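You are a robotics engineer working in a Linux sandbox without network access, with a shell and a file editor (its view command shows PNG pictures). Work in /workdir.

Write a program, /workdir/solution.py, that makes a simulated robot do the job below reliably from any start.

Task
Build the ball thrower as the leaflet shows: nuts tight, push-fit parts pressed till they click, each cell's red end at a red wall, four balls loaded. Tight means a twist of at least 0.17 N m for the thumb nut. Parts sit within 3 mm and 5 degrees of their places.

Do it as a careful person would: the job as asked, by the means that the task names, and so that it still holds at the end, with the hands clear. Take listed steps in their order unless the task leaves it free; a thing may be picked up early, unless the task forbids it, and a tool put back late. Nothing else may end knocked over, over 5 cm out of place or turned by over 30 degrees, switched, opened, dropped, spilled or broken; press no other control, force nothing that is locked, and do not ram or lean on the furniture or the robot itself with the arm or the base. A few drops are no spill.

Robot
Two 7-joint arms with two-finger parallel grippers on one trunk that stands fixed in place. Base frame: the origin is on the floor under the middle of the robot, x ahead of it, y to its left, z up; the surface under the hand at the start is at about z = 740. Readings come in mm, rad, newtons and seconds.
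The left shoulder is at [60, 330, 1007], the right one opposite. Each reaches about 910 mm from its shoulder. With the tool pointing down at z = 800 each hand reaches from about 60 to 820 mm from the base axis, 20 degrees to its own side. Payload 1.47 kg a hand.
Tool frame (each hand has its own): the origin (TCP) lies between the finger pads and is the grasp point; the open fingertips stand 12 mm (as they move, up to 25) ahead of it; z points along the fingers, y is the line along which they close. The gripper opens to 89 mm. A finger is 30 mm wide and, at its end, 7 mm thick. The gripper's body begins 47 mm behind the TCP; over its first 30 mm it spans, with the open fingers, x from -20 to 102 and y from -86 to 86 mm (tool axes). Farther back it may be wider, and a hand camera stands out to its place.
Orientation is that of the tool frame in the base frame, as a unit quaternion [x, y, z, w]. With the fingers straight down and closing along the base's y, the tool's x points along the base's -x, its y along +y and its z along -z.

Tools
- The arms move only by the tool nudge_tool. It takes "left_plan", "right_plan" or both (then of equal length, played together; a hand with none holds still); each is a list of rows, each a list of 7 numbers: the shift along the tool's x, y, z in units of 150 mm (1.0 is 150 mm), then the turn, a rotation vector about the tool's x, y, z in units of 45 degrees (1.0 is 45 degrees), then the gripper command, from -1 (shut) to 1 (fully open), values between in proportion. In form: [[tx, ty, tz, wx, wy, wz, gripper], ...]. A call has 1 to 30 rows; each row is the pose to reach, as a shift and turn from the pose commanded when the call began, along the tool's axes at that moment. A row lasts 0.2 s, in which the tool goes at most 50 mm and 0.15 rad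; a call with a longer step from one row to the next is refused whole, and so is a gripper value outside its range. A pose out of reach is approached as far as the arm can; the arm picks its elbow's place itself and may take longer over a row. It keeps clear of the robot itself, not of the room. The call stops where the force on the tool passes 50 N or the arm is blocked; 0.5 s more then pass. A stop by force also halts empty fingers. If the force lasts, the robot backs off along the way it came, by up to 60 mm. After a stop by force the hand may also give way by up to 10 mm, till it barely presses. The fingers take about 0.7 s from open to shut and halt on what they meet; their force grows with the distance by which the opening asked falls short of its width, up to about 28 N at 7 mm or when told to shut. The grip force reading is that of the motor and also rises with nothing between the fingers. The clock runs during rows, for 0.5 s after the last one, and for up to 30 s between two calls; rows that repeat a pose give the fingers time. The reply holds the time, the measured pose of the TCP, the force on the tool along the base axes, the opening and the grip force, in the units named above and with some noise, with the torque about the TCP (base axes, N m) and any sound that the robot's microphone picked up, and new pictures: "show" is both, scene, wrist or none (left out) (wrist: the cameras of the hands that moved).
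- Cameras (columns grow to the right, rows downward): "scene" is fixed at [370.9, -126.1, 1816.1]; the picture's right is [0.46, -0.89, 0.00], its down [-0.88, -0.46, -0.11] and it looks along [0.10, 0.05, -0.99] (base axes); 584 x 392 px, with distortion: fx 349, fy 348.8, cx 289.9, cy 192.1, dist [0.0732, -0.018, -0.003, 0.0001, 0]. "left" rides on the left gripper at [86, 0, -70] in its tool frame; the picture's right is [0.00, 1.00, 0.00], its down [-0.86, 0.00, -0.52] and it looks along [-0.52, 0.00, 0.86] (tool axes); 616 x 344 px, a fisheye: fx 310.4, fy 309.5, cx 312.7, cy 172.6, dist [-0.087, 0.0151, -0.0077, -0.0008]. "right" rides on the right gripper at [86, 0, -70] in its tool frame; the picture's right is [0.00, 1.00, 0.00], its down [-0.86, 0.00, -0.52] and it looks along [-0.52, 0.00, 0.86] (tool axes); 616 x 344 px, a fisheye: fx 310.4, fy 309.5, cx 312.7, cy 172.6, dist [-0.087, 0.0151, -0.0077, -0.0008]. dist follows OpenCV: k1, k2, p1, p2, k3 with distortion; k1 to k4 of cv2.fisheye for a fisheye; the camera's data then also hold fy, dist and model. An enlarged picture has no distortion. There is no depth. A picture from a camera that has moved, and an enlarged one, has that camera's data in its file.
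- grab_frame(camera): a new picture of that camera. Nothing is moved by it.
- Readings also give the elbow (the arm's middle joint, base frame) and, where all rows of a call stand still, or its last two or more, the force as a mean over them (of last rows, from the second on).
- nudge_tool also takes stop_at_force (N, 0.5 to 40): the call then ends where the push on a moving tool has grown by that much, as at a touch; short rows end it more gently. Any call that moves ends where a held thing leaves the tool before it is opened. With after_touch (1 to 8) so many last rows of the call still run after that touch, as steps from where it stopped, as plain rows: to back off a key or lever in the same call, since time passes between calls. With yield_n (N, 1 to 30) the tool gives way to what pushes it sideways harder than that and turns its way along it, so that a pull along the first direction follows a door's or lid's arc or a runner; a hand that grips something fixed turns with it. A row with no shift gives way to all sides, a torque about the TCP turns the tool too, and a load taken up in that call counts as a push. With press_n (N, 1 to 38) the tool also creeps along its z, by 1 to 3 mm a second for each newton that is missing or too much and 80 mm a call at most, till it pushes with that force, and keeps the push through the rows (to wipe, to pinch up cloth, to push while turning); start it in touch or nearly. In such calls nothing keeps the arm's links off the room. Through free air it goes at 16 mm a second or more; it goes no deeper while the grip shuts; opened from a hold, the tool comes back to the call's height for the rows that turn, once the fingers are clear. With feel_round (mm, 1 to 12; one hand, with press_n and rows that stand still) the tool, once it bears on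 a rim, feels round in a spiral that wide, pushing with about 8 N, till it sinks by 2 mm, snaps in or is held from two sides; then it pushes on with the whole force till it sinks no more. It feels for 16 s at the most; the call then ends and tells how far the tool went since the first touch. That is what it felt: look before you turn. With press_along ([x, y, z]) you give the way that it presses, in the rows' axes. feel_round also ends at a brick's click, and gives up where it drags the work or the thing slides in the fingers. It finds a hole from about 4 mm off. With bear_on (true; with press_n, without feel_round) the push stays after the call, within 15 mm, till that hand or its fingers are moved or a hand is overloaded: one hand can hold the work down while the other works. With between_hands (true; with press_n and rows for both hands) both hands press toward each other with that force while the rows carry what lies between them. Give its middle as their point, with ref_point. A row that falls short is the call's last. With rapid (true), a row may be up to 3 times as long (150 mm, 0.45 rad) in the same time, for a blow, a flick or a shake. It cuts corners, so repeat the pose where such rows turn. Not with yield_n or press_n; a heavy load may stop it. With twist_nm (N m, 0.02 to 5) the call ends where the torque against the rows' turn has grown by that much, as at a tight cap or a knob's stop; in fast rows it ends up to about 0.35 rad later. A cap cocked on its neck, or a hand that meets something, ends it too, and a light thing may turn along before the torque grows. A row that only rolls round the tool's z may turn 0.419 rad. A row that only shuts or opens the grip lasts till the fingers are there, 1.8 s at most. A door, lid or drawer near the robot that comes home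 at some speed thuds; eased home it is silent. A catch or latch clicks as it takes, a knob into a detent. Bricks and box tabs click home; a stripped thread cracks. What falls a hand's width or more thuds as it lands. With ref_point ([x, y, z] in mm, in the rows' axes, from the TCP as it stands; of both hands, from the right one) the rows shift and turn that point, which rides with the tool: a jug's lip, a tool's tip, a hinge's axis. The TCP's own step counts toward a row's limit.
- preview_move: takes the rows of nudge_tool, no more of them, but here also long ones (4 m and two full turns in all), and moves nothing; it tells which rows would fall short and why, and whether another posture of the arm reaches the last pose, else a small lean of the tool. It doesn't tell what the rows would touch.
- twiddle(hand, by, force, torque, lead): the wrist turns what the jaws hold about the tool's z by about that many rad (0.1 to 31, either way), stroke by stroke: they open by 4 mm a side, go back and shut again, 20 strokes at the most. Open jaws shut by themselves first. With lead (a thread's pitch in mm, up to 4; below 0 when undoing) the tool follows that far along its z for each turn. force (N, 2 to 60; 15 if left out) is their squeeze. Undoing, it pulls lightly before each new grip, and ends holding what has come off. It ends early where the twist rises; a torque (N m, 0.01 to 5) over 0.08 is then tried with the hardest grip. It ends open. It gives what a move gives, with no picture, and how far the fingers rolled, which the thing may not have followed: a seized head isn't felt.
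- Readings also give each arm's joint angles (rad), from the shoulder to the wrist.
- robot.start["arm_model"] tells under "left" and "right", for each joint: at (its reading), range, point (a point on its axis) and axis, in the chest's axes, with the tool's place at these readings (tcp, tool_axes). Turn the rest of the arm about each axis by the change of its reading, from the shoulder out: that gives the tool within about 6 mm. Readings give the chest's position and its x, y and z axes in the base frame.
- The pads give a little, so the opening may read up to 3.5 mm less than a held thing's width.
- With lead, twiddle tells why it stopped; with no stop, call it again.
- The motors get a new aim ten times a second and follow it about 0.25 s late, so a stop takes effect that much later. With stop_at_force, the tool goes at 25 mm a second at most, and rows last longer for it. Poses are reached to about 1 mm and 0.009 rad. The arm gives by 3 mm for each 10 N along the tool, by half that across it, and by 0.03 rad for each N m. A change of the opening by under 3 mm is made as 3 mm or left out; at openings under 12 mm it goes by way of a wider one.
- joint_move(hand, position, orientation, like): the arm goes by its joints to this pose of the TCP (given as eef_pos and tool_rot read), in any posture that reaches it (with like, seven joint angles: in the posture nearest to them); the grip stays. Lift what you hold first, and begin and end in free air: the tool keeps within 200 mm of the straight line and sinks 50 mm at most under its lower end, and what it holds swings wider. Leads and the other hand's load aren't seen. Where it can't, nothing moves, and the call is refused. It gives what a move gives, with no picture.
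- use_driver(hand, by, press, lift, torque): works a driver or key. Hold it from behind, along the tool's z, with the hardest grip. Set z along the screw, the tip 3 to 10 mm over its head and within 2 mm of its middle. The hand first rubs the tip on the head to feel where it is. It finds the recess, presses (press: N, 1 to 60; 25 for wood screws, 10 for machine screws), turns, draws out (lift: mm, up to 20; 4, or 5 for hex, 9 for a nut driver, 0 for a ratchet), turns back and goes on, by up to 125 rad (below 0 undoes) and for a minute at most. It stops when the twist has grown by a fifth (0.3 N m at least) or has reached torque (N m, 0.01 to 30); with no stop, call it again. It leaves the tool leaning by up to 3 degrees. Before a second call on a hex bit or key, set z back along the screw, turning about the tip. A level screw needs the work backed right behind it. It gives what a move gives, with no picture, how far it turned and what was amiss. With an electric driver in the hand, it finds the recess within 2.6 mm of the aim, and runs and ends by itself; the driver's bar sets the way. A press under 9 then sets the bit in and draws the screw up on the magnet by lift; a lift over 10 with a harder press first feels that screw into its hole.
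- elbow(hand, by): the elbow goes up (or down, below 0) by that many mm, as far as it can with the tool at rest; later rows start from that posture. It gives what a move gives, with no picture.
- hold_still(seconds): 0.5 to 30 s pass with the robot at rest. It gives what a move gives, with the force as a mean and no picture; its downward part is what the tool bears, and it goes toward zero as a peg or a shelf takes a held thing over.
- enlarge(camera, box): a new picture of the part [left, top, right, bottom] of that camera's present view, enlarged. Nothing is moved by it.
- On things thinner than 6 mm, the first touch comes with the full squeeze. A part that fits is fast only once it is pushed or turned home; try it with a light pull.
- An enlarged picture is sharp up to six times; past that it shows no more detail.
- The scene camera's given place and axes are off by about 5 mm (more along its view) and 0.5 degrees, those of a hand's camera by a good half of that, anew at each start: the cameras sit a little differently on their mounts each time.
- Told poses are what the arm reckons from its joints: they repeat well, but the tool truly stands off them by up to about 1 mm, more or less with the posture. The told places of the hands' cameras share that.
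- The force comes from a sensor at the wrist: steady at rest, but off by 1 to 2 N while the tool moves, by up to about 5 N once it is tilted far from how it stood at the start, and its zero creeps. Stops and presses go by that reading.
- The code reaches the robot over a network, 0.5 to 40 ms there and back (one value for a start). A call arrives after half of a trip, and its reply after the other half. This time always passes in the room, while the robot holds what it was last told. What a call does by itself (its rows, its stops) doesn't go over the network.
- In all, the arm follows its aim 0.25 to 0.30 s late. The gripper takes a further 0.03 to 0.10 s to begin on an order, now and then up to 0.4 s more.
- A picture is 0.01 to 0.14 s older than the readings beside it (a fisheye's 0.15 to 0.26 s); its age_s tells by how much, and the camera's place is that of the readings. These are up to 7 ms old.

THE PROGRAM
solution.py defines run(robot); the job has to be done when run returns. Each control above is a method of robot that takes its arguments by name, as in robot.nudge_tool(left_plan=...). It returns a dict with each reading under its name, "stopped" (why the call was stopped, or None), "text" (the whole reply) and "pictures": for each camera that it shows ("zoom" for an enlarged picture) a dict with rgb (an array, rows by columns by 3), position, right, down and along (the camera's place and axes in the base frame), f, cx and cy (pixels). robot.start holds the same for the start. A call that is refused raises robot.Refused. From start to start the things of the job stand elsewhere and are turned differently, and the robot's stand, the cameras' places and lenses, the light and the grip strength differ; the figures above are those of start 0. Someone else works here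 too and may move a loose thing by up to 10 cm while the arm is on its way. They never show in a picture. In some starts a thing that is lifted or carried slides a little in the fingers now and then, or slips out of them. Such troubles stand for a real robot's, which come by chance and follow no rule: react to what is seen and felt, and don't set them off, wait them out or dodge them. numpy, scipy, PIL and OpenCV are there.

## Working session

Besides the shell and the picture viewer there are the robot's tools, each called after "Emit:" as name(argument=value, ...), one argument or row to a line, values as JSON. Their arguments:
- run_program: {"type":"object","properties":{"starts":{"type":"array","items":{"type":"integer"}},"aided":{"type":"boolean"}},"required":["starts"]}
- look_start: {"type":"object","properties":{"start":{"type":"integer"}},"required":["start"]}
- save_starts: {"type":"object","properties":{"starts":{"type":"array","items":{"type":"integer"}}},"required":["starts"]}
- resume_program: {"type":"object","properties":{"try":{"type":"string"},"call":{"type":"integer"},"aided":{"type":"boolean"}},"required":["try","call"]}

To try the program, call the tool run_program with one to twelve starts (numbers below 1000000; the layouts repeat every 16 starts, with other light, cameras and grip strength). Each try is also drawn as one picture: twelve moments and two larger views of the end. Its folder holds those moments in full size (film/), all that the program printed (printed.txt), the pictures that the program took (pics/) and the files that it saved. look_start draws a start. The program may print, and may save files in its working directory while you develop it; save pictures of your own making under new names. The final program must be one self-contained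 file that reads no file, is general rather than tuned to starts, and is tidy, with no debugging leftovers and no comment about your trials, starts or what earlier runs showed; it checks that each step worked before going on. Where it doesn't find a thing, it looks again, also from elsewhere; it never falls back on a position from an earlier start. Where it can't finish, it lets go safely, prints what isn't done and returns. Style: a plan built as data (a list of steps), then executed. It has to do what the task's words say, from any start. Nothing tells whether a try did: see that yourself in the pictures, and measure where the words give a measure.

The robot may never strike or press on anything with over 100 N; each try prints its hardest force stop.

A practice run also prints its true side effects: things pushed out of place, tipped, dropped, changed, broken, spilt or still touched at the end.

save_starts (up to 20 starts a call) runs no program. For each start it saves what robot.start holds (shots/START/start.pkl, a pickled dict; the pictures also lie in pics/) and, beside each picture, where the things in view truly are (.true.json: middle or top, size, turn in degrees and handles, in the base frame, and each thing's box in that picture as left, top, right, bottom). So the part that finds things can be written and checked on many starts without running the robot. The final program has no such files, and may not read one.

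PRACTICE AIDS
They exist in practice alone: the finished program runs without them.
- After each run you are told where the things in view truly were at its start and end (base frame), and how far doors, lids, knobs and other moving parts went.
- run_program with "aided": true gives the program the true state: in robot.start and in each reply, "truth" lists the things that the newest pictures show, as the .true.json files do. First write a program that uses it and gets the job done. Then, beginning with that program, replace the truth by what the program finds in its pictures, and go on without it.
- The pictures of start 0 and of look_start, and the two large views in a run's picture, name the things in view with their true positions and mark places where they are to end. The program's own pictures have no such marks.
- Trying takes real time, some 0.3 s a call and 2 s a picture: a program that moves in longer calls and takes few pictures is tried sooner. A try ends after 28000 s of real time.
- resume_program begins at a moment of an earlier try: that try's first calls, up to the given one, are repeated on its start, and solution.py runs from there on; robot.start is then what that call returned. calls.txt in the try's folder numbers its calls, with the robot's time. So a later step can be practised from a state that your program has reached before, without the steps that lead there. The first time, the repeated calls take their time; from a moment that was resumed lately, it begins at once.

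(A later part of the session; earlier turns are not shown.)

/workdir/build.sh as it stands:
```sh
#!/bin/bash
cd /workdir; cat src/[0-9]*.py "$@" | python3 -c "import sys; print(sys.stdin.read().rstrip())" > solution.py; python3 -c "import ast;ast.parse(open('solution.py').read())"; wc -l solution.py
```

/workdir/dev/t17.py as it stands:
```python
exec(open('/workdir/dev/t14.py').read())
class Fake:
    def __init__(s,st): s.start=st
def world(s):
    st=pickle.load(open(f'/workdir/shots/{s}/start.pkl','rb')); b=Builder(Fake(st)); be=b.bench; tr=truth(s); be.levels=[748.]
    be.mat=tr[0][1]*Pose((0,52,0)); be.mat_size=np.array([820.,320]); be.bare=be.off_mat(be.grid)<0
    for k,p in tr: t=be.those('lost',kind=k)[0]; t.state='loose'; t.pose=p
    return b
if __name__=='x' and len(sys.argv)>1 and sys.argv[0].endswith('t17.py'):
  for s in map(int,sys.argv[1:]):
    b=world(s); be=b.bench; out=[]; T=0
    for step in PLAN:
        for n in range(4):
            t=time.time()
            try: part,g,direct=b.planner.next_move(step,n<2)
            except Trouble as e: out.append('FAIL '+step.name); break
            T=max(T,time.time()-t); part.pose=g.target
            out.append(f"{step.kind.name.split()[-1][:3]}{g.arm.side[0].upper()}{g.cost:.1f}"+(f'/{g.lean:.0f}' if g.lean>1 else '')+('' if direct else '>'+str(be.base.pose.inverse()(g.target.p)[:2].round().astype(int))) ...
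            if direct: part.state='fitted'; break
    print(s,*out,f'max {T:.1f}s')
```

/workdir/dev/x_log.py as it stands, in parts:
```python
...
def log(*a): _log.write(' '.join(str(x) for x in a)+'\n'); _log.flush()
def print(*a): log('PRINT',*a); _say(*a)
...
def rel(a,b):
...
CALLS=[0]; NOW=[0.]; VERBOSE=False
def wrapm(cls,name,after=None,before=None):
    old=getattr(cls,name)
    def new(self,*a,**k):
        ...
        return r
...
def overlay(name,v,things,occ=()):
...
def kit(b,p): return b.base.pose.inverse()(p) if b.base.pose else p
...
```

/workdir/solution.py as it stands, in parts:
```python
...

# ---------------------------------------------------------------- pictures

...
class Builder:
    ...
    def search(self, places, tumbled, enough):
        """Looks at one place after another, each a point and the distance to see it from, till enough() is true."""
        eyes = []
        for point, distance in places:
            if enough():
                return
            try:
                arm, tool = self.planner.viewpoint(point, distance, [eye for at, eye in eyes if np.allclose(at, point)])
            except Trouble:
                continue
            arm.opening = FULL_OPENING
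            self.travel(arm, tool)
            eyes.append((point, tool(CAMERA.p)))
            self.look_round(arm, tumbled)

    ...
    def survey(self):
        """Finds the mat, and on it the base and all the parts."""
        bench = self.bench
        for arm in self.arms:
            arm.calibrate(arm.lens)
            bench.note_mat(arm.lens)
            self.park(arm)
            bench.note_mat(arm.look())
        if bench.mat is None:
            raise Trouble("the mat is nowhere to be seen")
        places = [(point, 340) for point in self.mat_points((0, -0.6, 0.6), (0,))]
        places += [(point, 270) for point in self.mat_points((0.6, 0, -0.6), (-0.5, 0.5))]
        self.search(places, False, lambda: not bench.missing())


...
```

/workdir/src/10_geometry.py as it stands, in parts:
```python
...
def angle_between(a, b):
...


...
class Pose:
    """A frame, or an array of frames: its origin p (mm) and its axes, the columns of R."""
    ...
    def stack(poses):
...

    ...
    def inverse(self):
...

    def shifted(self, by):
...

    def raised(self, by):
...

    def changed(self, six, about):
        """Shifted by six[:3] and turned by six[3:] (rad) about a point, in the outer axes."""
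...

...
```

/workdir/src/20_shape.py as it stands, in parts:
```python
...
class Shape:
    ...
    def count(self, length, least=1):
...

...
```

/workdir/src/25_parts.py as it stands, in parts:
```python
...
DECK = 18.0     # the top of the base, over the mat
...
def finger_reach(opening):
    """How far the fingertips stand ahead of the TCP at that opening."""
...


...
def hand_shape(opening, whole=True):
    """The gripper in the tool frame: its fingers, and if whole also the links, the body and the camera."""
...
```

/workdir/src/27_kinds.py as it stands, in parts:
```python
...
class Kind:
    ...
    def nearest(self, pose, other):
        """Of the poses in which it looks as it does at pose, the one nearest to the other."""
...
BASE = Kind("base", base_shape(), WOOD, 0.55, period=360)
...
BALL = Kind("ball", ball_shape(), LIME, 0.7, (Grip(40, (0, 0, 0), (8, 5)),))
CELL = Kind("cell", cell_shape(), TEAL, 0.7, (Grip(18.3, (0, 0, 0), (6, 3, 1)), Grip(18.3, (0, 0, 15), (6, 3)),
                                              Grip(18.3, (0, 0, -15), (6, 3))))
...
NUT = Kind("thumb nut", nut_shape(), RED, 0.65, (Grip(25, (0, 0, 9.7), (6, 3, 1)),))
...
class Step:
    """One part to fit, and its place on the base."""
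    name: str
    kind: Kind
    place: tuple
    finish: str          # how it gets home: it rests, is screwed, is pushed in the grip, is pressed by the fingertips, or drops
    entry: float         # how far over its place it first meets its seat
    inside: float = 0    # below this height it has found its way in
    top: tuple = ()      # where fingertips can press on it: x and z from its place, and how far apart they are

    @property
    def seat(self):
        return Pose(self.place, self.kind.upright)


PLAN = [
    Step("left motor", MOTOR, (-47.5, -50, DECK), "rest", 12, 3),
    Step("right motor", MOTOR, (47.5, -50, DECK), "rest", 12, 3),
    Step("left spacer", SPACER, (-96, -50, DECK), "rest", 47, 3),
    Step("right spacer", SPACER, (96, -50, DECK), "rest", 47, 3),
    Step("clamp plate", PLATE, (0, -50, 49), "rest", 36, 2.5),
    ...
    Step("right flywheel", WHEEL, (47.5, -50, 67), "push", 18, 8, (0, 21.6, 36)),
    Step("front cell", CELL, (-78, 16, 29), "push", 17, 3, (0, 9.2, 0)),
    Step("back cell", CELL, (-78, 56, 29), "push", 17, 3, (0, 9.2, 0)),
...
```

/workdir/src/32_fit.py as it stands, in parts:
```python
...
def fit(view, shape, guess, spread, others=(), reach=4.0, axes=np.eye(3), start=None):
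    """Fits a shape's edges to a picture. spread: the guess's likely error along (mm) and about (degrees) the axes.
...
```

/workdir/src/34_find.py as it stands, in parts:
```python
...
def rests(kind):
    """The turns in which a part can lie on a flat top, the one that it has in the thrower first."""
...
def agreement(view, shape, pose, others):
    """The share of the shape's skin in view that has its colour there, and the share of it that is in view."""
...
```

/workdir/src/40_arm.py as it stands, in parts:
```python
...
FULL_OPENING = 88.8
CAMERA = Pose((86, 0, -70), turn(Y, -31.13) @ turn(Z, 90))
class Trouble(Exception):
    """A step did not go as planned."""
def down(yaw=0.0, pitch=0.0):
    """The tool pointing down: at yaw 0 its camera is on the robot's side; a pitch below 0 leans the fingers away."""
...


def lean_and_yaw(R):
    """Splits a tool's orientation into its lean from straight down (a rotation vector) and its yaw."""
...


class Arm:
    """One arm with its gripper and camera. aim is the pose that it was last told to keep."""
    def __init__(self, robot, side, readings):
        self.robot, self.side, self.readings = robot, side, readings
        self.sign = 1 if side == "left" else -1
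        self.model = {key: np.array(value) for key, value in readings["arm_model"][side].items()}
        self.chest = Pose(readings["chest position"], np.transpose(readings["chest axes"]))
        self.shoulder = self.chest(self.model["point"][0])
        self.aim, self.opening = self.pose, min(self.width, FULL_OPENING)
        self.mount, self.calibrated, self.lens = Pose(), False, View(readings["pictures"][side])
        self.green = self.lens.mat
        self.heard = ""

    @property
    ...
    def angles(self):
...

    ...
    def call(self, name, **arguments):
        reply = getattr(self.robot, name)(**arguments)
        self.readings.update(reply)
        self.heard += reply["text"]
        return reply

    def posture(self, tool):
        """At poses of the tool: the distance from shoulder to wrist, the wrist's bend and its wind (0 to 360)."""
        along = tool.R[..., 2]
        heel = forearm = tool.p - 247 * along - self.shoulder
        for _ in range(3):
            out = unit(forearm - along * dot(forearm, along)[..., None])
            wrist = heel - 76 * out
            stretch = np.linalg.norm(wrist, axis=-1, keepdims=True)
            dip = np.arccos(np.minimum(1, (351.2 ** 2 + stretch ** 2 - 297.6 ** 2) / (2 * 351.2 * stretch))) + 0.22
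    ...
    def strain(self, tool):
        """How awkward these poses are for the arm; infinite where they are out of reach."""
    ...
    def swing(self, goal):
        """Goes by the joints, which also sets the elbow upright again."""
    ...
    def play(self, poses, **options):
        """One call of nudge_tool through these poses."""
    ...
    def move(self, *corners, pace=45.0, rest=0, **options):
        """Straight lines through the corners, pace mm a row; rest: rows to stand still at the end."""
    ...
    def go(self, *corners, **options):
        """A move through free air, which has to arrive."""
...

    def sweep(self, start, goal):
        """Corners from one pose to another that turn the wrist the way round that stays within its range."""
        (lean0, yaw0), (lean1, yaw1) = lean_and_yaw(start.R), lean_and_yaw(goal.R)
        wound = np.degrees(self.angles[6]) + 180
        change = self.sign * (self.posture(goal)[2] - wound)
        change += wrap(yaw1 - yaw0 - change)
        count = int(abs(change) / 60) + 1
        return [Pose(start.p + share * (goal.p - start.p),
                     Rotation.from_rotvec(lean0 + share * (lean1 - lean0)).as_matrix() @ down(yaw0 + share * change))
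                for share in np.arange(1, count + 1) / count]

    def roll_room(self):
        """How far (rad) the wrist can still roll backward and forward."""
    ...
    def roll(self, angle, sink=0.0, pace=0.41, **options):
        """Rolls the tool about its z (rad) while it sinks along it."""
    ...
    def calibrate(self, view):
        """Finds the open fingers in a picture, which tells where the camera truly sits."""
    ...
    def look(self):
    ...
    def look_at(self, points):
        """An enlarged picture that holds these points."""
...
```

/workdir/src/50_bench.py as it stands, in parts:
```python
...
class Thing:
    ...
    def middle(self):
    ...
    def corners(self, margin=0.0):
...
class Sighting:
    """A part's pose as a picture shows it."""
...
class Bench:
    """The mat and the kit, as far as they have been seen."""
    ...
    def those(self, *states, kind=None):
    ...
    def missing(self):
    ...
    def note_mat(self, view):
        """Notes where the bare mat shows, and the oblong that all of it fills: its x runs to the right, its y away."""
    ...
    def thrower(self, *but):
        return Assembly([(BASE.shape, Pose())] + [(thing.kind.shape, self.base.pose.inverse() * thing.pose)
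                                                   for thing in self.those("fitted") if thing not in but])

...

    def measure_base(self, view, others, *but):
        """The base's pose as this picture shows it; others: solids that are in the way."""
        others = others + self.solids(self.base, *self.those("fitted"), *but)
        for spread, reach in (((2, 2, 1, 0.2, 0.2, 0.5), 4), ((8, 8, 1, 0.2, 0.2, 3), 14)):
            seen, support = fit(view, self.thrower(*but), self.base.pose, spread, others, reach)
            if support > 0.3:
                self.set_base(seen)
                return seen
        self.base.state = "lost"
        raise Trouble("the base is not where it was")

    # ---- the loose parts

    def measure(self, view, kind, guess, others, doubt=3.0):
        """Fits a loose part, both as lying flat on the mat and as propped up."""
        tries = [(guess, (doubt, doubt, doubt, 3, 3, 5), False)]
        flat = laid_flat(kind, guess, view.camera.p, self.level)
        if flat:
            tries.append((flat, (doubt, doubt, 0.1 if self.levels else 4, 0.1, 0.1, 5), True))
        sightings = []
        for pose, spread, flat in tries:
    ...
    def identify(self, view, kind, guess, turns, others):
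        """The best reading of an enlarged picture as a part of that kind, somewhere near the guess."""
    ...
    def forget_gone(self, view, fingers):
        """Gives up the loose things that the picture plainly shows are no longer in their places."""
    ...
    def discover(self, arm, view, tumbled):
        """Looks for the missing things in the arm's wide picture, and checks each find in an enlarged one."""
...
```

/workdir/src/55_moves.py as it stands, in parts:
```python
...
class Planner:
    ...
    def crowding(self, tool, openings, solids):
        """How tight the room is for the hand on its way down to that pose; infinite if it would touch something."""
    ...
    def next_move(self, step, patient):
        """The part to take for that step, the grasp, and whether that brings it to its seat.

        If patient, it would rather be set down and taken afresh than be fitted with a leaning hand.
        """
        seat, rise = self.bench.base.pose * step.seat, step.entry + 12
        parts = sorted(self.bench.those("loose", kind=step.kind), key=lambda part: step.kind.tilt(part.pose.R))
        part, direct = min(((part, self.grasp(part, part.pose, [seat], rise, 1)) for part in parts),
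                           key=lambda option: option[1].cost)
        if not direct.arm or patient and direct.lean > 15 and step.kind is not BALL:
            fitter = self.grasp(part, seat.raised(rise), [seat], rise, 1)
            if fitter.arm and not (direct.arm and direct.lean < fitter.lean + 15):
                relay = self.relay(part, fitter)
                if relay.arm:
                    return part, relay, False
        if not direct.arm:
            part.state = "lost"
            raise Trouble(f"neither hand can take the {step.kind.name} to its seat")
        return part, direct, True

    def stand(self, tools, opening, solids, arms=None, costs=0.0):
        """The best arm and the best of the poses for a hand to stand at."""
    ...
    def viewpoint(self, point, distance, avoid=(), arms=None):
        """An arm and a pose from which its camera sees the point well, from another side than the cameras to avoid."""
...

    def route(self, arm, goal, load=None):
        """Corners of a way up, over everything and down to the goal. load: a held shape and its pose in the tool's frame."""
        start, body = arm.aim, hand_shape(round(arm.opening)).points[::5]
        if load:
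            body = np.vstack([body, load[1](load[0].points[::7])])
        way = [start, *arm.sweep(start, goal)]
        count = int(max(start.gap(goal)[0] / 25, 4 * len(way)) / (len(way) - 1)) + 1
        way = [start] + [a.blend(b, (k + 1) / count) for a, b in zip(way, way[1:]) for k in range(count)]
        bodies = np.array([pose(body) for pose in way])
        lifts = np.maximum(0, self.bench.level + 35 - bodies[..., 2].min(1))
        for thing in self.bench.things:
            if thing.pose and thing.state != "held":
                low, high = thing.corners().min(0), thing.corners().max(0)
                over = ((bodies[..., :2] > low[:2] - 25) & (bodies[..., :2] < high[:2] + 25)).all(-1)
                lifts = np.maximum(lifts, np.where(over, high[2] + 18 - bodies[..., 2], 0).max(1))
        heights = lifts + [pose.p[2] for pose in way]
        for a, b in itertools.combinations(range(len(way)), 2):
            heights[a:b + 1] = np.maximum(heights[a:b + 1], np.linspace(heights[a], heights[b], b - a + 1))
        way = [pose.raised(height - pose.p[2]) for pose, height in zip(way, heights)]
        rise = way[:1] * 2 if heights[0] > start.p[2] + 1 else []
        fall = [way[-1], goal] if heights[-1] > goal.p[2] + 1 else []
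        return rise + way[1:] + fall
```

```bash
cd /workdir && grep -h "looked round" runs/020_*/log.txt | grep -o "level.*" | uniq | tr '\n' ' '; python3 - <<'EOF'
import re
def sub(f,a,b):
    s=open(f).read(); assert s.count(a)==1,(f,a,s.count(a)); open(f,'w').write(s.replace(a,b))
k='src/27_kinds.py'
sub(k,'''    entry: float         # how far over its place it first meets its seat
    inside: float = 0    # below this height it has found its way in
    top: tuple = ()      # where fingertips can press on it: x and z from its place, and how far apart they are

    @property
    def seat(self):
        return Pose(self.place, self.kind.upright)
''','''    entry: float = 0     # how far over its place it first meets its seat
    inside: float = 15   # below this height it has found its way in
    top: tuple = ()      # where fingertips can press on it: x and z from its place, and how far apart they are
    fall: float = 0      # how far over its place it is let go

    @property
    def seat(self):
        return Pose(self.place, self.kind.upright)

    @property
    def handover(self):
        return self.seat.raised(self.fall)
''')
s=open(k).read()
s=re.sub(r'"drop", (\d+)\)',r'"drop", fall=\1)',s).replace('"push", 17, 3,','"push", 17, 7.5,')
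open(k,'w').write(s)
m='src/55_moves.py'
sub(m,'self.bench.base.pose * step.seat, step.entry + 12','self.bench.base.pose * step.handover, step.entry + 12')
sub(m,'''                over = ((bodies[..., :2] > low[:2] - 25) & (bodies[..., :2] < high[:2] + 25)).all(-1)''','''                margin = 25 if load or thing.state == "fitted" else 125
                over = ((bodies[..., :2] > low[:2] - margin) & (bodies[..., :2] < high[:2] + margin)).all(-1)''')
sub(m,'''        """Corners of a way up, over everything and down to the goal. load: a held shape and its pose in the tool's frame."""''','''        """Corners of a way up, over everything and down to the goal. load: a held shape and its pose in the tool's frame.

        A load is carried low; an empty hand gives the loose things a wide berth, since they may have been moved.
        """''')
sub(m,'''    def route(self''','''    def overhead(self, point):
        """An arm and a pose in which its camera stands straight over the point."""
        turns = [down(yaw, pitch) for yaw in range(0, 360, 15) for pitch in (15, 25)]
        return self.stand(Pose.stack([Pose(point + 115 * Z - R @ CAMERA.p, R) for R in turns]), FULL_OPENING,
                          self.bench.solids())

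    def fingertips(self, part):
        """An arm and a pose in which its fingertips touch the part where it can be pressed."""
        x, z, gap = part.step.top
        point = self.bench.base.pose(np.add(part.step.place, (x, 0, z + self.bench.misfit(part, part.step)[1])))
        turns = [down(yaw, pitch) for yaw in range(0, 360, 15) for pitch in (0, -10, 10, -20, 20, -30, 30)]
        tools = Pose.stack([Pose(point - R @ (-14 * np.sign(R[2, 0].round(3)), 0, finger_reach(gap) - 0.6), R) for R in turns])
        solids = self.bench.solids(part, *(thing for thing in self.bench.those("fitted") if thing.step.place[2] < point[2] - 999))
        return self.stand(tools, gap, solids, costs=angle_between(tools.R[..., 2], -Z) / 5)

    def route(self''')
sub(m,'''        solids = self.bench.solids(part, *(thing for thing in self.bench.those("fitted") if thing.step.place[2] < point[2] - 999))
        return self.stand(tools, gap, solids, costs=''','''        return self.stand(tools, gap, self.bench.solids(part), costs=''')
a='src/40_arm.py'
sub(a,'''        reply = getattr(self.robot, name)(**arguments)
        self.readings.update(reply)
        self.heard += reply["text"]
        return reply
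''','''        try:
            reply = getattr(self.robot, name)(**arguments)
        except self.robot.Refused as refusal:
            raise Trouble(f"the {self.side} arm refused: {refusal}") from None
        self.readings.update(reply)
        for line in reply["text"].splitlines():
            if line.startswith("heard") and ("snap" in line or "pop" in line):
                self.clicked = line.rfind("snap") > line.rfind("pop")
        return reply

    def holds(self, width):
        return 0.7 * width < self.width < width + 3
''')
sub(a,'''        self.heard = ""
''','''        self.clicked = False
''')
sub(a,'''    def sweep(self''','''    def creep(self, *corners, pace=3.0, force=4.0):
        """A slow move, reckoned from where the tool truly is, that ends at a touch. Tells whether there was one."""
        self.aim = self.pose
        return bool(self.move(*corners, pace=pace, stop_at_force=force)["stopped"])

    def press(self, force, feel=0):
        """Pushes straight down; the tool gives way sideways, or else feels round that far for a way in."""
        way = {"feel_round": feel} if feel else {"yield_n": 1.5}
        self.play([self.aim] * 7, press_n=force, press_along=(self.aim.R.T @ -Z).tolist(), **way)

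    def sweep(self''')
b='src/50_bench.py'
sub(b,'''for thing in self.those("fitted") if thing not in but])''','''for thing in self.those("fitted") if thing not in but and thing.kind is not BALL])''')
sub(b,'''    # ---- the loose parts
''','''    def misfit(self, part, step):
        """How far the part is from that step's place: sideways, upward and in degrees."""
        seat = part.kind.nearest(self.base.pose * step.seat, part.pose)
        off = part.middle - seat(part.kind.shape.middle)
        return float(np.hypot(*off[:2])), float(off[2]), seat.gap(part.pose)[1]

    def seated(self, step):
        """The part that is in that step's seat, or None."""
        for part in self.those("fitted", "loose", kind=step.kind):
            if part.step is step and part.state == "fitted":
                return part
        for part in self.those("loose", kind=step.kind):
            aside, above, askew = self.misfit(part, step)
            if aside < (12 if step.fall else 3) and -5 - step.inside < above < step.inside and askew < 6:
                part.state, part.step = "fitted", step
                return part
        return None

    # ---- the loose parts
''')
EOF
cat > src/60_work.py <<'EOF'
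# ---------------------------------------------------------------- the work

@dataclass
class Load:
    """A part in a hand."""
    part: Thing
    grasp: Grasp
    pose: Pose            # in the tool's frame
    support: float = 0    # the share of its edges that showed when it was gripped


class Builder:
    def __init__(self, robot):
        readings = dict(robot.start)
        self.arms = [Arm(robot, side, readings) for side in ("left", "right")]
        self.bench = Bench()
        self.planner = Planner(self.bench, self.arms)
        self.load = None

    # ---- moving about

    def park(self, arm):
        goal = Pose(arm.shoulder + [300, -30 if arm.sign > 0 else 0, 0], down(45 * arm.sign))
        if arm.aim.gap(goal)[0] > 10:
            if arm.aim.p[2] < goal.p[2] - 40 or self.bench.those("fitted"):
                arm.move(*self.planner.route(arm, goal))
            arm.swing(goal)

    def travel(self, arm, goal, opening=None):
        """Takes a hand to the goal, with the other one out of its way; with no opening given it carries the load."""
        self.park(self.arms[arm.sign > 0])
        if opening is None:
            arm.go(*self.planner.route(arm, goal, (self.load.part.kind.shape, self.load.pose)), rest=2)
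            if not arm.holds(self.load.grasp.width):
                raise Trouble("it has slipped in the fingers")
        else:
            if abs(arm.angles[2]) > 0.45:
                self.park(arm)
            arm.opening = min(opening, FULL_OPENING)
            arm.go(*self.planner.route(arm, goal), rest=2)

    # ---- looking about

    def look_round(self, arm, tumbled):
        view = arm.look()
        if not arm.calibrated and arm.opening == FULL_OPENING:
            arm.calibrate(view)
        self.bench.note_mat(view)
        self.bench.forget_gone(view, arm.fingers)
        self.bench.discover(arm, view, tumbled)

    def search(self, places, tumbled, enough):
        """Looks at one place after another, each a point and the distance to see it from, till enough() is true."""
        eyes = []
        for point, distance in places:
            if enough():
                return
            try:
                arm, tool = self.planner.viewpoint(point, distance, [eye for at, eye in eyes if np.allclose(at, point)])
            except Trouble:
                continue
            self.travel(arm, tool, FULL_OPENING)
            eyes.append((point, tool(CAMERA.p)))
            self.look_round(arm, tumbled)

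    def mat_points(self, xs, ys):
        return [self.bench.mat([*(self.bench.mat_size / 2 * (x, y)), 0]) for y in ys for x in xs]

    def survey(self):
        """Finds the mat, and on it the base and all the parts."""
        bench = self.bench
        for arm in self.arms:
            arm.calibrate(arm.lens)
            bench.note_mat(arm.lens)
            self.park(arm)
            bench.note_mat(arm.look())
        if bench.mat is None:
            raise Trouble("the mat is nowhere to be seen")
        places = [(point, 340) for point in self.mat_points((0, -0.6, 0.6), (0,))]
        places += [(point, 270) for point in self.mat_points((0.6, 0, -0.6), (-0.5, 0.5))]
        self.search(places, False, lambda: not bench.missing())
        self.find(BASE)
        for arm in self.arms[::-1]:
            _, tool = self.planner.viewpoint(bench.base.pose(DECK * Z), 210, arms=[arm])
            self.travel(arm, tool, FULL_OPENING)
            bench.measure_base(arm.look_at(bench.base.corners(10)), [arm.fingers], doubt=4)

    def find(self, kind):
        """Makes sure that a loose thing of that kind is known: else looks all over the mat and round it."""
        def found():
            return self.bench.those("loose", kind=kind)

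        places = [(point, 300) for point in self.mat_points((0, -0.6, 0.6), (0,)) * 2]
        places += [(point, 230) for point in self.mat_points((0.9, 0.45, 0, -0.45, -0.9), (-0.6, 0.6))]
        places += [(point, 280) for point in self.mat_points((1.3, 0.5, -0.5, -1.3), (-1.4,)) + self.mat_points((-1.3, 1.3), (0.5,))]
        self.search(places, True, found)
        if not found():
            raise Trouble(f"no {kind.name} is to be seen")

    # ---- taking and leaving parts

    def locate(self, arm, part):
        """Measures a loose part from where the hand is."""
        bench, others = self.bench, [arm.fingers, *self.bench.solids(part)]
        view = arm.look_at(part.corners(10))
        seen = bench.measure(view, part.kind, part.pose, others)
        if not seen.sure:
            seen = bench.identify(view, part.kind, part.pose, rests(part.kind), others)
        if not seen.likely:
            part.state = "lost"
            raise Trouble(f"the {part.kind.name} is not where it was")
        part.pose, part.flat = part.kind.nearest(seen.pose, part.pose), seen.flat

    def pick(self, part, grasp):
        """Grips the part, unless it turns out to lie so differently that the grasp has to be chosen anew."""
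        arm, kind, openings = grasp.arm, part.kind, (grasp.width, grasp.width + 14)
        tool, part.pose = grasp.source * grasp.hold, grasp.source
        lowest = tool(hand_shape(round(openings[1])).points)[:, 2].min()
        self.travel(arm, tool.raised(part.pose(kind.shape.points)[:, 2].max() + 15 - lowest), openings[1])
        self.look_round(arm, False)
        if part.state == "lost" or part.pose.gap(grasp.source)[0] > 20:
            raise Trouble(f"the {kind.name} is not where it was")
        self.locate(arm, part)
        tool = part.pose * grasp.hold
        moved, turned = part.pose.gap(grasp.source)
        if moved > 6 or turned > 8 or self.planner.crowding(tool, openings, self.bench.solids(part)) == np.inf:
            return False
        arm.creep(tool.raised(arm.pose.p[2] - tool.p[2] - 5), tool, pace=5, force=6)
        if arm.pose.gap(tool)[0] > 3:
            raise Trouble(f"the fingers met something on their way to the {kind.name}")
        arm.grip(0)
        if not arm.holds(grasp.width):
            arm.grip(openings[1])
            raise Trouble(f"the fingers did not close on the {kind.name}")
        held = arm.pose.inverse() * part.pose
        held.p[1] = (held * grasp.hold).inverse()(held.p)[1]
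        part.state, part.home, self.load = "held", False, Load(part, grasp, held)
        if kind is not BALL:
            loose = 0.05 if part.flat else 1
            pose, self.load.support = fit(arm.look_at(part.corners(10)), kind.shape, arm.pose * held,
                                          (1.5, 1.5, loose, loose, loose, 0.5), [arm.fingers, *self.bench.solids()])
            self.load.pose = arm.pose.inverse() * pose
        return True

    def check_load(self, view):
        """Measures how the part sits in the fingers; it may have slid since it was gripped."""
        load, arm = self.load, self.load.grasp.arm
        if load.part.kind is not BALL:
            shape, guess, others = load.part.kind.shape, arm.pose * load.pose, [arm.fingers, *self.bench.solids()]
            pose, support = fit(view, shape, guess, (1.5, 1, 0.05, 0.3, 0.05, 0.4), others, axes=arm.pose.R)
            if pose.gap(guess)[0] > 0.6 or support < 0.8 * load.support:
                slid, better = fit(view, shape, guess, (3, 1, 4, 0.5, 5, 0.5), others, 8, arm.pose.R)
                pose = slid if better > support else pose
            load.pose = arm.pose.inverse() * pose
        load.part.pose = arm.pose * load.pose

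    def release(self):
        """Opens the fingers and lifts them clear."""
        load, arm = self.load, self.load.grasp.arm
        arm.grip(load.grasp.width + 8)
        load.part.state, load.part.pose, self.load = "loose", arm.pose * load.pose, None
        arm.move(arm.aim.raised(35), pace=15, rest=2)

    def lay_down(self, target):
        load, arm = self.load, self.load.grasp.arm
        self.travel(arm, target.raised(20) * load.pose.inverse())
        self.check_load(arm.look_at((arm.pose * load.pose)(load.part.kind.shape.corners(15))))
        arm.creep(target.raised(12) * load.pose.inverse(), target.raised(-6) * load.pose.inverse(), force=3)
        self.release()

    # ---- fitting parts

    def look_at_seat(self, arm, part, step):
        """A picture of the part and of the base round its seat, and the base's pose in it."""
        around = self.bench.base.pose(np.add(step.place, 45 * np.array([X, Y, -X, -Y])) * (1, 1, 0) + DECK * Z)
        view = arm.look_at(np.vstack([part.corners(10), around]))
        return view, self.bench.measure_base(view, [arm.fingers, part.solid], part)

    def tuck_in(self, arm, step, seat, goal):
        """Sets one end of a cell in first and slides it to its wall, so that the other end clears the other wall."""
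        def tilted(along, back, height=step.entry - 5):
            return goal.changed(np.r_[height * Z - back * along, np.cross(Z, along) * np.radians(9)], seat.p + 32 * along - 5 * Z)

        along = min((seat.R[:, 2], -seat.R[:, 2]), key=lambda along: arm.strain(tilted(along, 0)))
        arm.creep(tilted(along, 3, step.entry + 3))
        arm.creep(tilted(along, 3), force=3)
        arm.creep(tilted(along, -4), pace=0.5, force=2)
        goal = goal.shifted(((arm.pose.p - tilted(along, 0).p) @ along - 0.4) * along)
        arm.creep(goal.raised(step.entry - 5), pace=1)
        return goal

    def insert(self, arm, step, seat, feel):
        """Lowers the held part into its seat, feeling that far round if it stands on a rim. Tells whether it went in."""
        goal = seat * self.load.pose.inverse()

        def outside():
            return arm.pose.p[2] - goal.p[2] > step.inside and not arm.clicked

        if step.kind is CELL:
            goal = self.tuck_in(arm, step, seat, goal)
            arm.creep(goal.raised(-2), pace=2)
        elif not arm.creep(goal.raised(step.entry + 6), goal.raised(step.entry + 3)):
            arm.creep(goal.raised(step.entry + 1.5), goal.raised(-2), pace=3 if step.entry > 20 else 2)
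        if arm.pose.p[2] - goal.p[2] > step.entry + 3:
            return False
        if outside():
            arm.press(7)
        if outside():
            arm.press(22 if step.finish == "push" else 10, feel)
        if step.finish == "push" and not outside() and not arm.clicked:
            arm.press(22)
        went_in = not outside()
        arm.press(1)
        return went_in

    def fit_load(self, step):
        """Carries the held part to its seat, sets it in and lets go."""
        load, arm, part = self.load, self.load.grasp.arm, self.load.part
        for feel in (2, 3.5, 5):
            seat = part.kind.nearest(self.bench.base.pose * step.handover, load.grasp.target)
            self.travel(arm, seat.raised(step.entry + 9) * load.pose.inverse())
            part.pose = arm.pose * load.pose
            view, base = self.look_at_seat(arm, part, step)
            self.check_load(view)
            seat, arm.clicked = part.kind.nearest(base * step.handover, part.pose), False
            if step.fall:
                arm.creep(seat * load.pose.inverse())
                break
            if self.insert(arm, step, seat, feel):
                break
            arm.go(arm.pose.raised(step.entry + 9 - (arm.pose * load.pose).p[2] + seat.p[2]), pace=5)
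        else:
            raise Trouble("it would not go in")
        self.release()
        part.pose = part.pose.raised(-step.fall)
        part.home = arm.clicked or step.finish in ("rest", "drop")
        self.inspect(arm, part, step)

    def inspect(self, arm, part, step):
        """Checks that the part is in its seat, if need be from a second side. Returns its height over its place."""
        bench, kind, eyes = self.bench, part.kind, []
        for _ in range(2):
            if step.fall:
                arm, tool = self.planner.overhead(bench.base.pose(step.handover.p))
                self.travel(arm, tool, FULL_OPENING)
                view, base = arm.look_at(part.corners(10)), bench.base.pose
            else:
                if eyes:
                    arm, tool = self.planner.viewpoint(part.middle, 170, eyes)
                    self.travel(arm, tool, FULL_OPENING)
                view, base = self.look_at_seat(arm, part, step)
            eyes.append(view.camera.p)
            height = np.clip(bench.misfit(part, step)[1], 0, step.inside) * (not step.fall)
            guess = kind.nearest(base * step.seat, part.pose).raised(height)
            others = [arm.fingers, *bench.solids(part)]
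            pose, support = fit(view, kind.shape, guess, (3, 3, 15, 1, 1, 1) if step.fall else (0.5, 0.5, 3, 1, 1, 1), others, 6)
            seen = Sighting(kind, pose, False, support, *agreement(view, kind.shape, pose, others))
            if seen.likely:
                part.state, part.pose, part.flat = "loose", bench.base.pose * base.inverse() * pose, False
                if bench.seated(step) is part:
                    return bench.misfit(part, step)[1]
        part.state = "loose" if seen.likely else "lost"
        raise Trouble("it is not in its seat")

    def press_home(self, part):
        """Presses a part that sits in its seat with the fingertips, till it clicks or sinks no more."""
        arm, tool = self.planner.fingertips(part)
        self.travel(arm, tool.raised(25), part.step.top[2])
        self.inspect(arm, part, part.step)
        _, tool = self.planner.fingertips(part, [arm])
        self.travel(arm, tool.raised(8), part.step.top[2])
        arm.clicked = False
        if not arm.creep(tool.raised(4), tool.raised(-5), pace=2):
            raise Trouble("the fingertips did not meet it")
        for force in (30, 37):
            if not arm.clicked:
                arm.press(force)
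        arm.press(1)
        arm.move(arm.aim.raised(35), pace=15, rest=2)
        part.home = self.inspect(arm, part, part.step) < (3 if arm.clicked else 1.5)

    def screw_home(self, part):
        """Turns a nut down its stud stroke by stroke, and then till it is tight."""
        grip, step = NUT.grips[0], part.step

        def gripping(yaw):
            return Pose(part.pose(grip.point) + (finger_reach(grip.width) - 5) * Z, down(yaw))

        arm, tool = self.planner.stand(Pose.stack([gripping(yaw) for yaw in range(0, 360, 15)]), grip.width + 9,
                                       self.bench.solids(part))
        self.travel(arm, tool.raised(20), grip.width + 9)
        for _ in range(16):
            arm.roll(arm.roll_room()[0])
            arm.play([arm.aim] * 2)
            tool = arm.pose
            height = self.inspect(arm, part, step)
            if arm.pose.gap(tool)[0] > 5:
                return
            arm.creep(gripping(lean_and_yaw(tool.R)[1]), pace=5, force=6)
            arm.grip(0)
            if not arm.holds(grip.width):
                arm.grip(grip.width + 9)
                raise Trouble("the fingers did not close on it")
            stroke = arm.roll_room()[1]
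            if arm.roll(stroke, sink=stroke / (2 * np.pi) + 0.5 * (height > 5.5), twist_nm=0.25)["stopped"]:
                arm.play([arm.aim] * 3)
                for _ in range(8):
                    if -arm.twist < TIGHT and arm.roll_room()[1] > 0:
                        arm.roll(0.08, pace=0.03)
            tight = -arm.twist >= TIGHT
            arm.grip(grip.width + 9)
            if tight:
                arm.move(arm.aim.raised(30), pace=15, rest=2)
                part.home = self.inspect(arm, part, step) < 2
                return
        raise Trouble("it does not come tight")

    # ---- the plan

    def let_go(self):
        """Puts back what is still in a hand, and lifts the hands clear."""
        load = self.load
        if load:
            arm = load.grasp.arm
            try:
                if arm.holds(load.grasp.width):
                    self.lay_down(load.grasp.source)
            finally:
                if self.load and not arm.holds(load.grasp.width):
                    load.part.state, load.part.pose, self.load = "lost", arm.pose * load.pose, None

    def recover(self):
        """After a mishap: frees the hand, and looks for what has gone round where it was last."""
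        self.let_go()
        for thing in self.bench.those("lost"):
            if thing.pose:
                spot = np.r_[thing.middle[:2], self.bench.level]
                self.search([(spot, 250), (spot, 320)], True, lambda: thing.kind not in self.bench.missing())

    def advance(self, step, patient):
        """Does the next thing that the step needs."""
        self.find(BASE)
        part = self.bench.seated(step)
        if part is None:
            self.find(step.kind)
            part, grasp, direct = self.planner.next_move(step, patient)
            if self.pick(part, grasp):
                self.fit_load(step) if direct else self.lay_down(grasp.target)
        elif step.finish == "screw":
            self.screw_home(part)
        elif step.top:
            self.press_home(part)
        else:
            part.home = True

    def done(self, step):
        return any(part.step is step and part.home for part in self.bench.those("fitted"))

    def carry_out(self, step):
        mishap = False
        for attempt in range(14):
            try:
                if mishap:
                    self.recover()
                mishap = False
                self.advance(step, patient=attempt < 4)
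            except Trouble as trouble:
                print(f"{step.name}: {trouble}")
                mishap = True
            if self.done(step):
                return
        raise Trouble(f"giving up on the {step.name}")

    def build(self, plan):
        try:
            self.survey()
            for step in plan:
                self.carry_out(step)
        except Trouble as trouble:
            print(trouble)
        try:
            self.let_go()
            for arm in self.arms:
                self.park(arm)
        except Trouble as trouble:
            print(trouble)
        undone = [step.name for step in plan if not self.done(step)]
        print("Not done: " + ", ".join(undone) if undone else "The thrower is built and loaded.")


def run(robot):
    Builder(robot).build(PLAN)
EOF
python3 - <<'EOF'
def sub(f,a,b):
    s=open(f).read(); assert s.count(a)==1,(f,a,s.count(a)); open(f,'w').write(s.replace(a,b))
import os; os.chdir('/workdir')
sub('src/55_moves.py','def fingertips(self, part):','def fingertips(self, part, arms=None):')
sub('src/55_moves.py','self.bench.solids(part), costs=angle','self.bench.solids(part), arms, angle')
sub('src/50_bench.py','def measure_base(self, view, others, *but):','def measure_base(self, view, others, *but, doubt=1):')
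sub('src/50_bench.py','(((2, 2, 1, 0.2, 0.2, 0.5), 4), ((8, 8, 1, 0.2, 0.2, 3), 14))','(((2, 2, doubt, 0.2, 0.2, 0.5), 4), ((8, 8, doubt, 0.2, 0.2, 3), 14))')
sub('src/27_kinds.py','PLAN = [','TIGHT = 0.28   # N m, with some to spare over what the thumb nuts need\n\nPLAN = [')
EOF
export OMP_NUM_THREADS=1; (timeout 500 python3 dev/t17.py 0 1 2 3 4 5 6 7 > /tmp/a.txt 2>&1 &) ; timeout 500 python3 dev/t17.py 8 9 10 11 12 13 14 15 > /tmp/b.txt 2>&1; sleep 20; cat /tmp/a.txt /tmp/b.txt
```

```text
level 745.0 level 748.1 level 745.0 level 747.3 level 745.0 level 748.5 level 745.0 0 motL3.5 motL3.8 spaL2.9 spaR3.3 plaR4.0 nutL2.8 nutL3.3 flyR3.5 flyR3.3 celR6.0/10 celR4.0 boaR4.6 knoR3.7 serR3.4 feeL4.2 tubL4.3 balL3.8 balL7.1 balL7.3 balL7.3 max 6.1s
1 motL3.9 motL4.1 spaL3.2 spaL3.6 plaR4.8 nutL3.3 nutL3.6 flyR5.2 flyR5.2/10 celL11.7/20 celR7.9/15 boaR5.3 knoR4.3 serR5.3/10 feeL4.4 tubL7.9/20>[-287  -23] tubL3.7 balL4.3 balL7.5 balL8.5 balL8.8 max 11.6s
2 motL3.4 motL3.6 spaL2.7 spaL3.2 plaL4.1 nutL2.8 nutL3.1 flyR3.7 flyR3.5 celR6.3/10 celR4.2 boaR4.9 knoR3.8 serR3.7 feeL3.9 tubL3.9 balL3.8 balL7.1 balL7.3 balL7.3 max 6.4s
3 motL3.6 motL3.9 spaL3.1 spaL3.4 plaR4.4 nutL3.1 nutL3.4 flyR3.7 flyR3.5 celR6.3/10 celR4.2 boaR4.8 knoR3.8 serR3.7 feeL4.1 tubL5.4/10 balL4.0 balL7.3 balL7.5 balL7.6 max 6.2s
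4 motL4.1 motL4.4 spaL3.5 spaR3.7 plaR4.4 nutL3.4 nutR5.8/10 flyR5.3/10 flyR5.4/10 celR6.4/10 celR4.4 boaR5.1 knoR4.2 serR3.8 feeL5.9/10 tubR9.5/30>[304  -1] tubR3.7 balL7.5/10 balL10.3/10 balL10.5/10 balL10.6/10 max 6.2s
5 motL3.4 motL3.6 spaL2.8 spaL3.1 plaL4.0 nutL2.9 nutL3.2 flyR5.4 flyR5.4/10 celL6.3/10 celL6.6/10 boaR5.6 knoR4.5 serL4.2 feeL3.7 tubL3.8 balL3.9 balL7.2 balL7.3 balL7.4 max 6.0s
6 motL3.7 motR3.8 spaL3.1 spaR3.2 plaR3.9 nutL3.0 nutL3.5 flyR3.4 flyR3.2 celR5.9/10 celR3.9 boaR4.5 knoR3.6 serR3.3 feeL4.4 tubR5.2/10 balL4.0 balL7.3 balL7.5 balL7.6 max 6.0s
7 motL4.0 motL4.2 spaL3.4 spaL3.7 plaR4.9 nutL3.4 nutL3.7 flyR4.2 flyR4.5 celL11.0/20 celR8.0/15 boaR5.4 knoR4.3 serR5.3/10 feeL4.4 tubL8.5/20>[-266  -24] tubL3.7 balL4.4 balL7.6 balL9.4/10 balL9.5/10 max 9.4s
8 motL3.9 motL4.0 spaL3.2 spaL3.5 plaR5.2 nutL3.3 nutL3.6 flyR5.9/10 flyR5.6/10 celL7.9/10 celL9.8/10 boaR5.7 knoR4.6 serL4.6 feeL4.2 tubL7.9/20>[-211  -20] tubL3.6 balL4.2 balL7.5 balL9.1/10 balL9.2/10 max 6.8s
9 motL3.8 motL4.0 spaL3.2 spaL3.6 plaR4.7 nutL3.1 nutL3.5 flyR5.5/10 flyR5.3/10 celR7.4>[-192  -44] celL5.8/10 celR7.6/10 boaR5.3 knoR4.4 serR4.7 feeL4.4 tubL6.2/10 balL4.1 balL7.4 balL7.6 balL7.7 max 14.6s
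10 motL3.8 motL4.0 spaL3.1 spaL3.5 plaR4.7 nutL3.1 nutL3.5 flyR4.1 flyR3.9 celL11.0/20 celR7.2/10 boaR5.2 knoR4.2 serR4.1 feeL4.3 tubL6.3/10 balL4.2 balL7.4 balL7.7 balL7.7 max 12.2s
11 motL3.6 motR3.8 spaL3.0 spaR3.3 plaR4.0 nutL2.9 nutL3.4 flyR3.5 flyR3.3 celR5.9/10 celR3.9 boaR4.6 knoR3.7 serR3.3 feeL4.3 tubL5.4/10 balL3.9 balL7.3 balL7.4 balL7.5 max 5.6s
12 motL4.2 motL4.4 spaL3.6 spaR3.7 plaR4.5 nutL3.6 nutL5.9/10 flyR4.5 flyR4.6 celR6.4/10 celR4.4 boaR5.1 knoR4.2 serR3.8 feeL5.9/10 tubR9.3/30>[302  -3] tubR3.6 balL7.5/10 balL10.3/10 balL10.7/10 balL10.9/10 max 6.3s
13 motL4.2 motL4.4 spaL3.6 spaL3.9 plaR5.1 nutL3.7 nutL4.0 flyR5.8/10 flyR6.0/10 celL12.2/20 celR12.0/30>[-206  -28] celL4.4 boaR5.6 knoR4.6 serL7.6/20 feeL7.2/10 tubL10.3/30>[-262  -24] tubL5.2/10 balL6.6/10 balL9.3/10 balL11.6/20 balL11.7/20 max 7.9s
14 motL3.6 motL3.7 spaL3.0 spaL3.3 plaL4.1 nutL3.1 nutL3.4 flyR4.1 flyR4.0 celL6.6/10 celL8.9/20>[-208  -28] celL3.9 boaR5.3 knoR4.3 serL4.5 feeL3.9 tubL5.2/10 balL4.0 balL7.3 balL7.5 balL7.5 max 5.7s
15 motL3.6 motL3.8 spaL3.0 spaL3.3 plaR4.4 nutL3.0 nutL3.3 flyR3.7 flyR3.5 celR6.3/10 celR4.2 boaR4.9 knoR3.8 serR3.7 feeL4.1 tubL5.2/10 balL4.0 balL7.3 balL7.5 balL7.5 max 5.6s
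```

```bash
cd /workdir && cat > dev/x_run.py <<'EOF'
def misf(b,part,step):
    seat=part.kind.nearest(b.base.pose*step.seat,part.pose); return np.r_[b.base.pose.R.T@(part.pose.p-seat.p),rel(part.pose,seat)[3:]]
_fit=fit; FITS=[]
def fit(view,shape,guess,*a,**k):
    r=_fit(view,shape,guess,*a,**k); FITS.append((view,shape,guess,r)); del FITS[:-40]; return r
def lastfit(shape): return next(f for f in FITS[::-1] if f[1] is shape)
def _next(self,r,t,step,patient):
    part,g,direct=r; log(f'  plan {g.arm.side} cost {g.cost:.1f} lean {g.lean:.0f} direct {direct} from {kit(self.bench,part.pose.p)} up {part.pose.R[2]} cpu {t:.1f}')
wrapm(Planner,'next_move',_next)
def _loc(self,r,t,arm,part):
    v,_,g,(p,q)=lastfit(part.kind.shape); log(f'  #{v.n} located {part.kind.name} {kit(self.bench,part.pose.p)} flat {part.flat} sup {q:.2f}')
    if PICS: overlay(f'o{v.n:03d}_locate',v,[part.solid],[arm.fingers])
wrapm(Builder,'locate',_loc)
def _pick(self,r,t,part,g):
    if not r: log('  re-plan',rel(part.pose,g.source)); return
    log(f'  [{NOW[0]}] picked w {g.arm.width} in hand vs plan {rel(g.arm.pose*self.load.pose,g.arm.pose*g.hold.inverse())} sup {self.load.support:.2f}')
wrapm(Builder,'pick',_pick)
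_cl=Builder.check_load
def _check(self,view):
    old=self.load.pose; n=len([f for f in FITS if f[0] is view]); _cl(self,view); L=self.load; fs=[f for f in FITS if f[0] is view and f[1] is L.part.kind.shape]
    d=np.r_[L.pose(L.part.kind.shape.middle)-old(L.part.kind.shape.middle),np.degrees(Rotation.from_matrix(L.pose.R@old.R.T).as_rotvec())]
    log(f'  #{view.n} load moved {d} sup',[round(f[3][1],2) for f in fs],'w',L.grasp.arm.width)
    if PICS: overlay(f'o{view.n:03d}_load',view,[L.part.solid,(BASE.shape,self.bench.base.pose)],[L.grasp.arm.fingers]+self.bench.solids(self.bench.base))
Builder.check_load=_check
_mb=Bench.measure_base
def _base(self,view,*a,**k):
    old=self.base.pose; r=_mb(self,view,*a,**k); log(f'  #{view.n} base {rel(r,old)} sup {FITS[-1][3][1]:.2f} level {self.level:.1f}'); return r
Bench.measure_base=_base
GOAL=[None]
def _ins0(self,arm,step,seat,feel): GOAL[0]=seat*self.load.pose.inverse(),self.bench.base.pose.R
def _off(arm): return np.r_[GOAL[0][1].T@(arm.pose.p-GOAL[0][0].p),rel(arm.pose,GOAL[0][0])[3:]] if GOAL[0] else ''
def _ins(self,r,t,arm,step,seat,feel): log(f'  inserted {r} clicked {arm.clicked} off {_off(arm)}'); GOAL[0]=None
wrapm(Builder,'insert',_ins,_ins0)
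wrapm(Arm,'creep',lambda self,r,t,*a,**k: GOAL[0] and r and log('      touch at',_off(self)))
wrapm(Arm,'press',lambda self,r,t,*a,**k: GOAL[0] and log('      pressed to',_off(self)))
_in=Builder.inspect
def _inspect(self,arm,part,step):
    try: return _in(self,arm,part,step)
    finally:
        v,_,g,(p,q)=lastfit(part.kind.shape); m=agreement(v,part.kind.shape,p,[arm.fingers,*self.bench.solids(part)])
        log(f'  #{v.n} [{NOW[0]}] inspect {part.state} {misf(self.bench,part,step)} sup {q:.2f} ({q/part.kind.usual:.2f}) match {m[0]:.2f} view {m[1]:.2f}')
        if PICS: overlay(f'o{v.n:03d}_inspect',v,[(part.kind.shape,p)],[arm.fingers]+self.bench.solids(part))
Builder.inspect=_inspect
PICS=True
def dump(b,k):
    pp=lambda p:None if p is None else (p.p,p.R); be=b.bench
    S=dict(calls=CALLS[0],k=k,levels=be.levels,bare=np.packbits(be.bare),mat=(pp(be.mat),be.mat_size),
      things=[(t.state,pp(t.pose),t.flat,PLAN.index(t.step) if t.step else None,t.home) for t in be.things],
      arms=[(pp(a.mount),a.calibrated,a.green,pp(a.aim),a.opening) for a in b.arms],
      readings={k:v for k,v in b.arms[0].readings.items() if k!='pictures'},lens=LENS[0])
    pickle.dump(S,open(f'state{k:02d}.pk','wb'))
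LENS=[None]
def _step0(self,step):
    k=PLAN.index(step); dump(self,k); log(f'=== {k} {step.name} after call {CALLS[0]} t={NOW[0]} real {time.time()-T0:.0f}')
wrapm(Builder,'carry_out',None,_step0)
T0=time.time()
def run(robot):
    first=0
    if BLOB:
        import zlib
        S=pickle.loads(zlib.decompress(base64.b64decode(BLOB))); LENS[0]=S['lens']; first=S['k']; CALLS[0]=S['calls']
        robot.start={**S['readings'],**robot.start,'pictures':{k:{**v,'rgb':np.zeros((344,616,3),np.uint8)} for k,v in S['lens'].items()}}
        b=Builder(robot); be=b.bench; P=lambda p:None if p is None else Pose(*p)
        be.levels=S['levels']; be.bare=np.unpackbits(S['bare'])[:be.bare.size].reshape(be.bare.shape)>0; be.mat,be.mat_size=P(S['mat'][0]),S['mat'][1]
        for t,(s,p,f,k,h) in zip(be.things,S['things']): t.state,t.pose,t.flat,t.step,t.home=s,P(p),f,None if k is None else PLAN[k],h
        for a,(m,c,g,aim,o) in zip(b.arms,S['arms']): a.mount,a.calibrated,a.green,a.aim,a.opening=P(m),c,g,P(aim),o
        b.survey=lambda:None
    else:
        LENS[0]={k:{a:x for a,x in v.items() if a!='rgb'} for k,v in robot.start['pictures'].items()}
        b=Builder(robot)
    try: b.build(PLAN[first:LAST])
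    except Exception:
        import traceback; log(traceback.format_exc()); raise
    log('END',NOW[0],f'real {time.time()-T0:.0f} cpu {time.process_time():.0f}')
BLOB=None; LAST=20
EOF
cat > dev/mkresume.py <<'EOF'
import sys,pickle,base64,zlib
run,step=sys.argv[1],int(sys.argv[2]); raw=open(f'/workdir/runs/{run}/state{step:02d}.pk','rb').read()
open('/workdir/dev/x_blob.py','w').write('BLOB=%r\n'%base64.b64encode(zlib.compress(raw))+''.join(a+'\n' for a in sys.argv[3:]))
print('resume',run,'call',pickle.loads(raw)['calls'])
EOF
./build.sh dev/x_log.py dev/x_run.py && python3 -m pyflakes solution.py 2>/dev/null | head
```

```text
1988 solution.py
```

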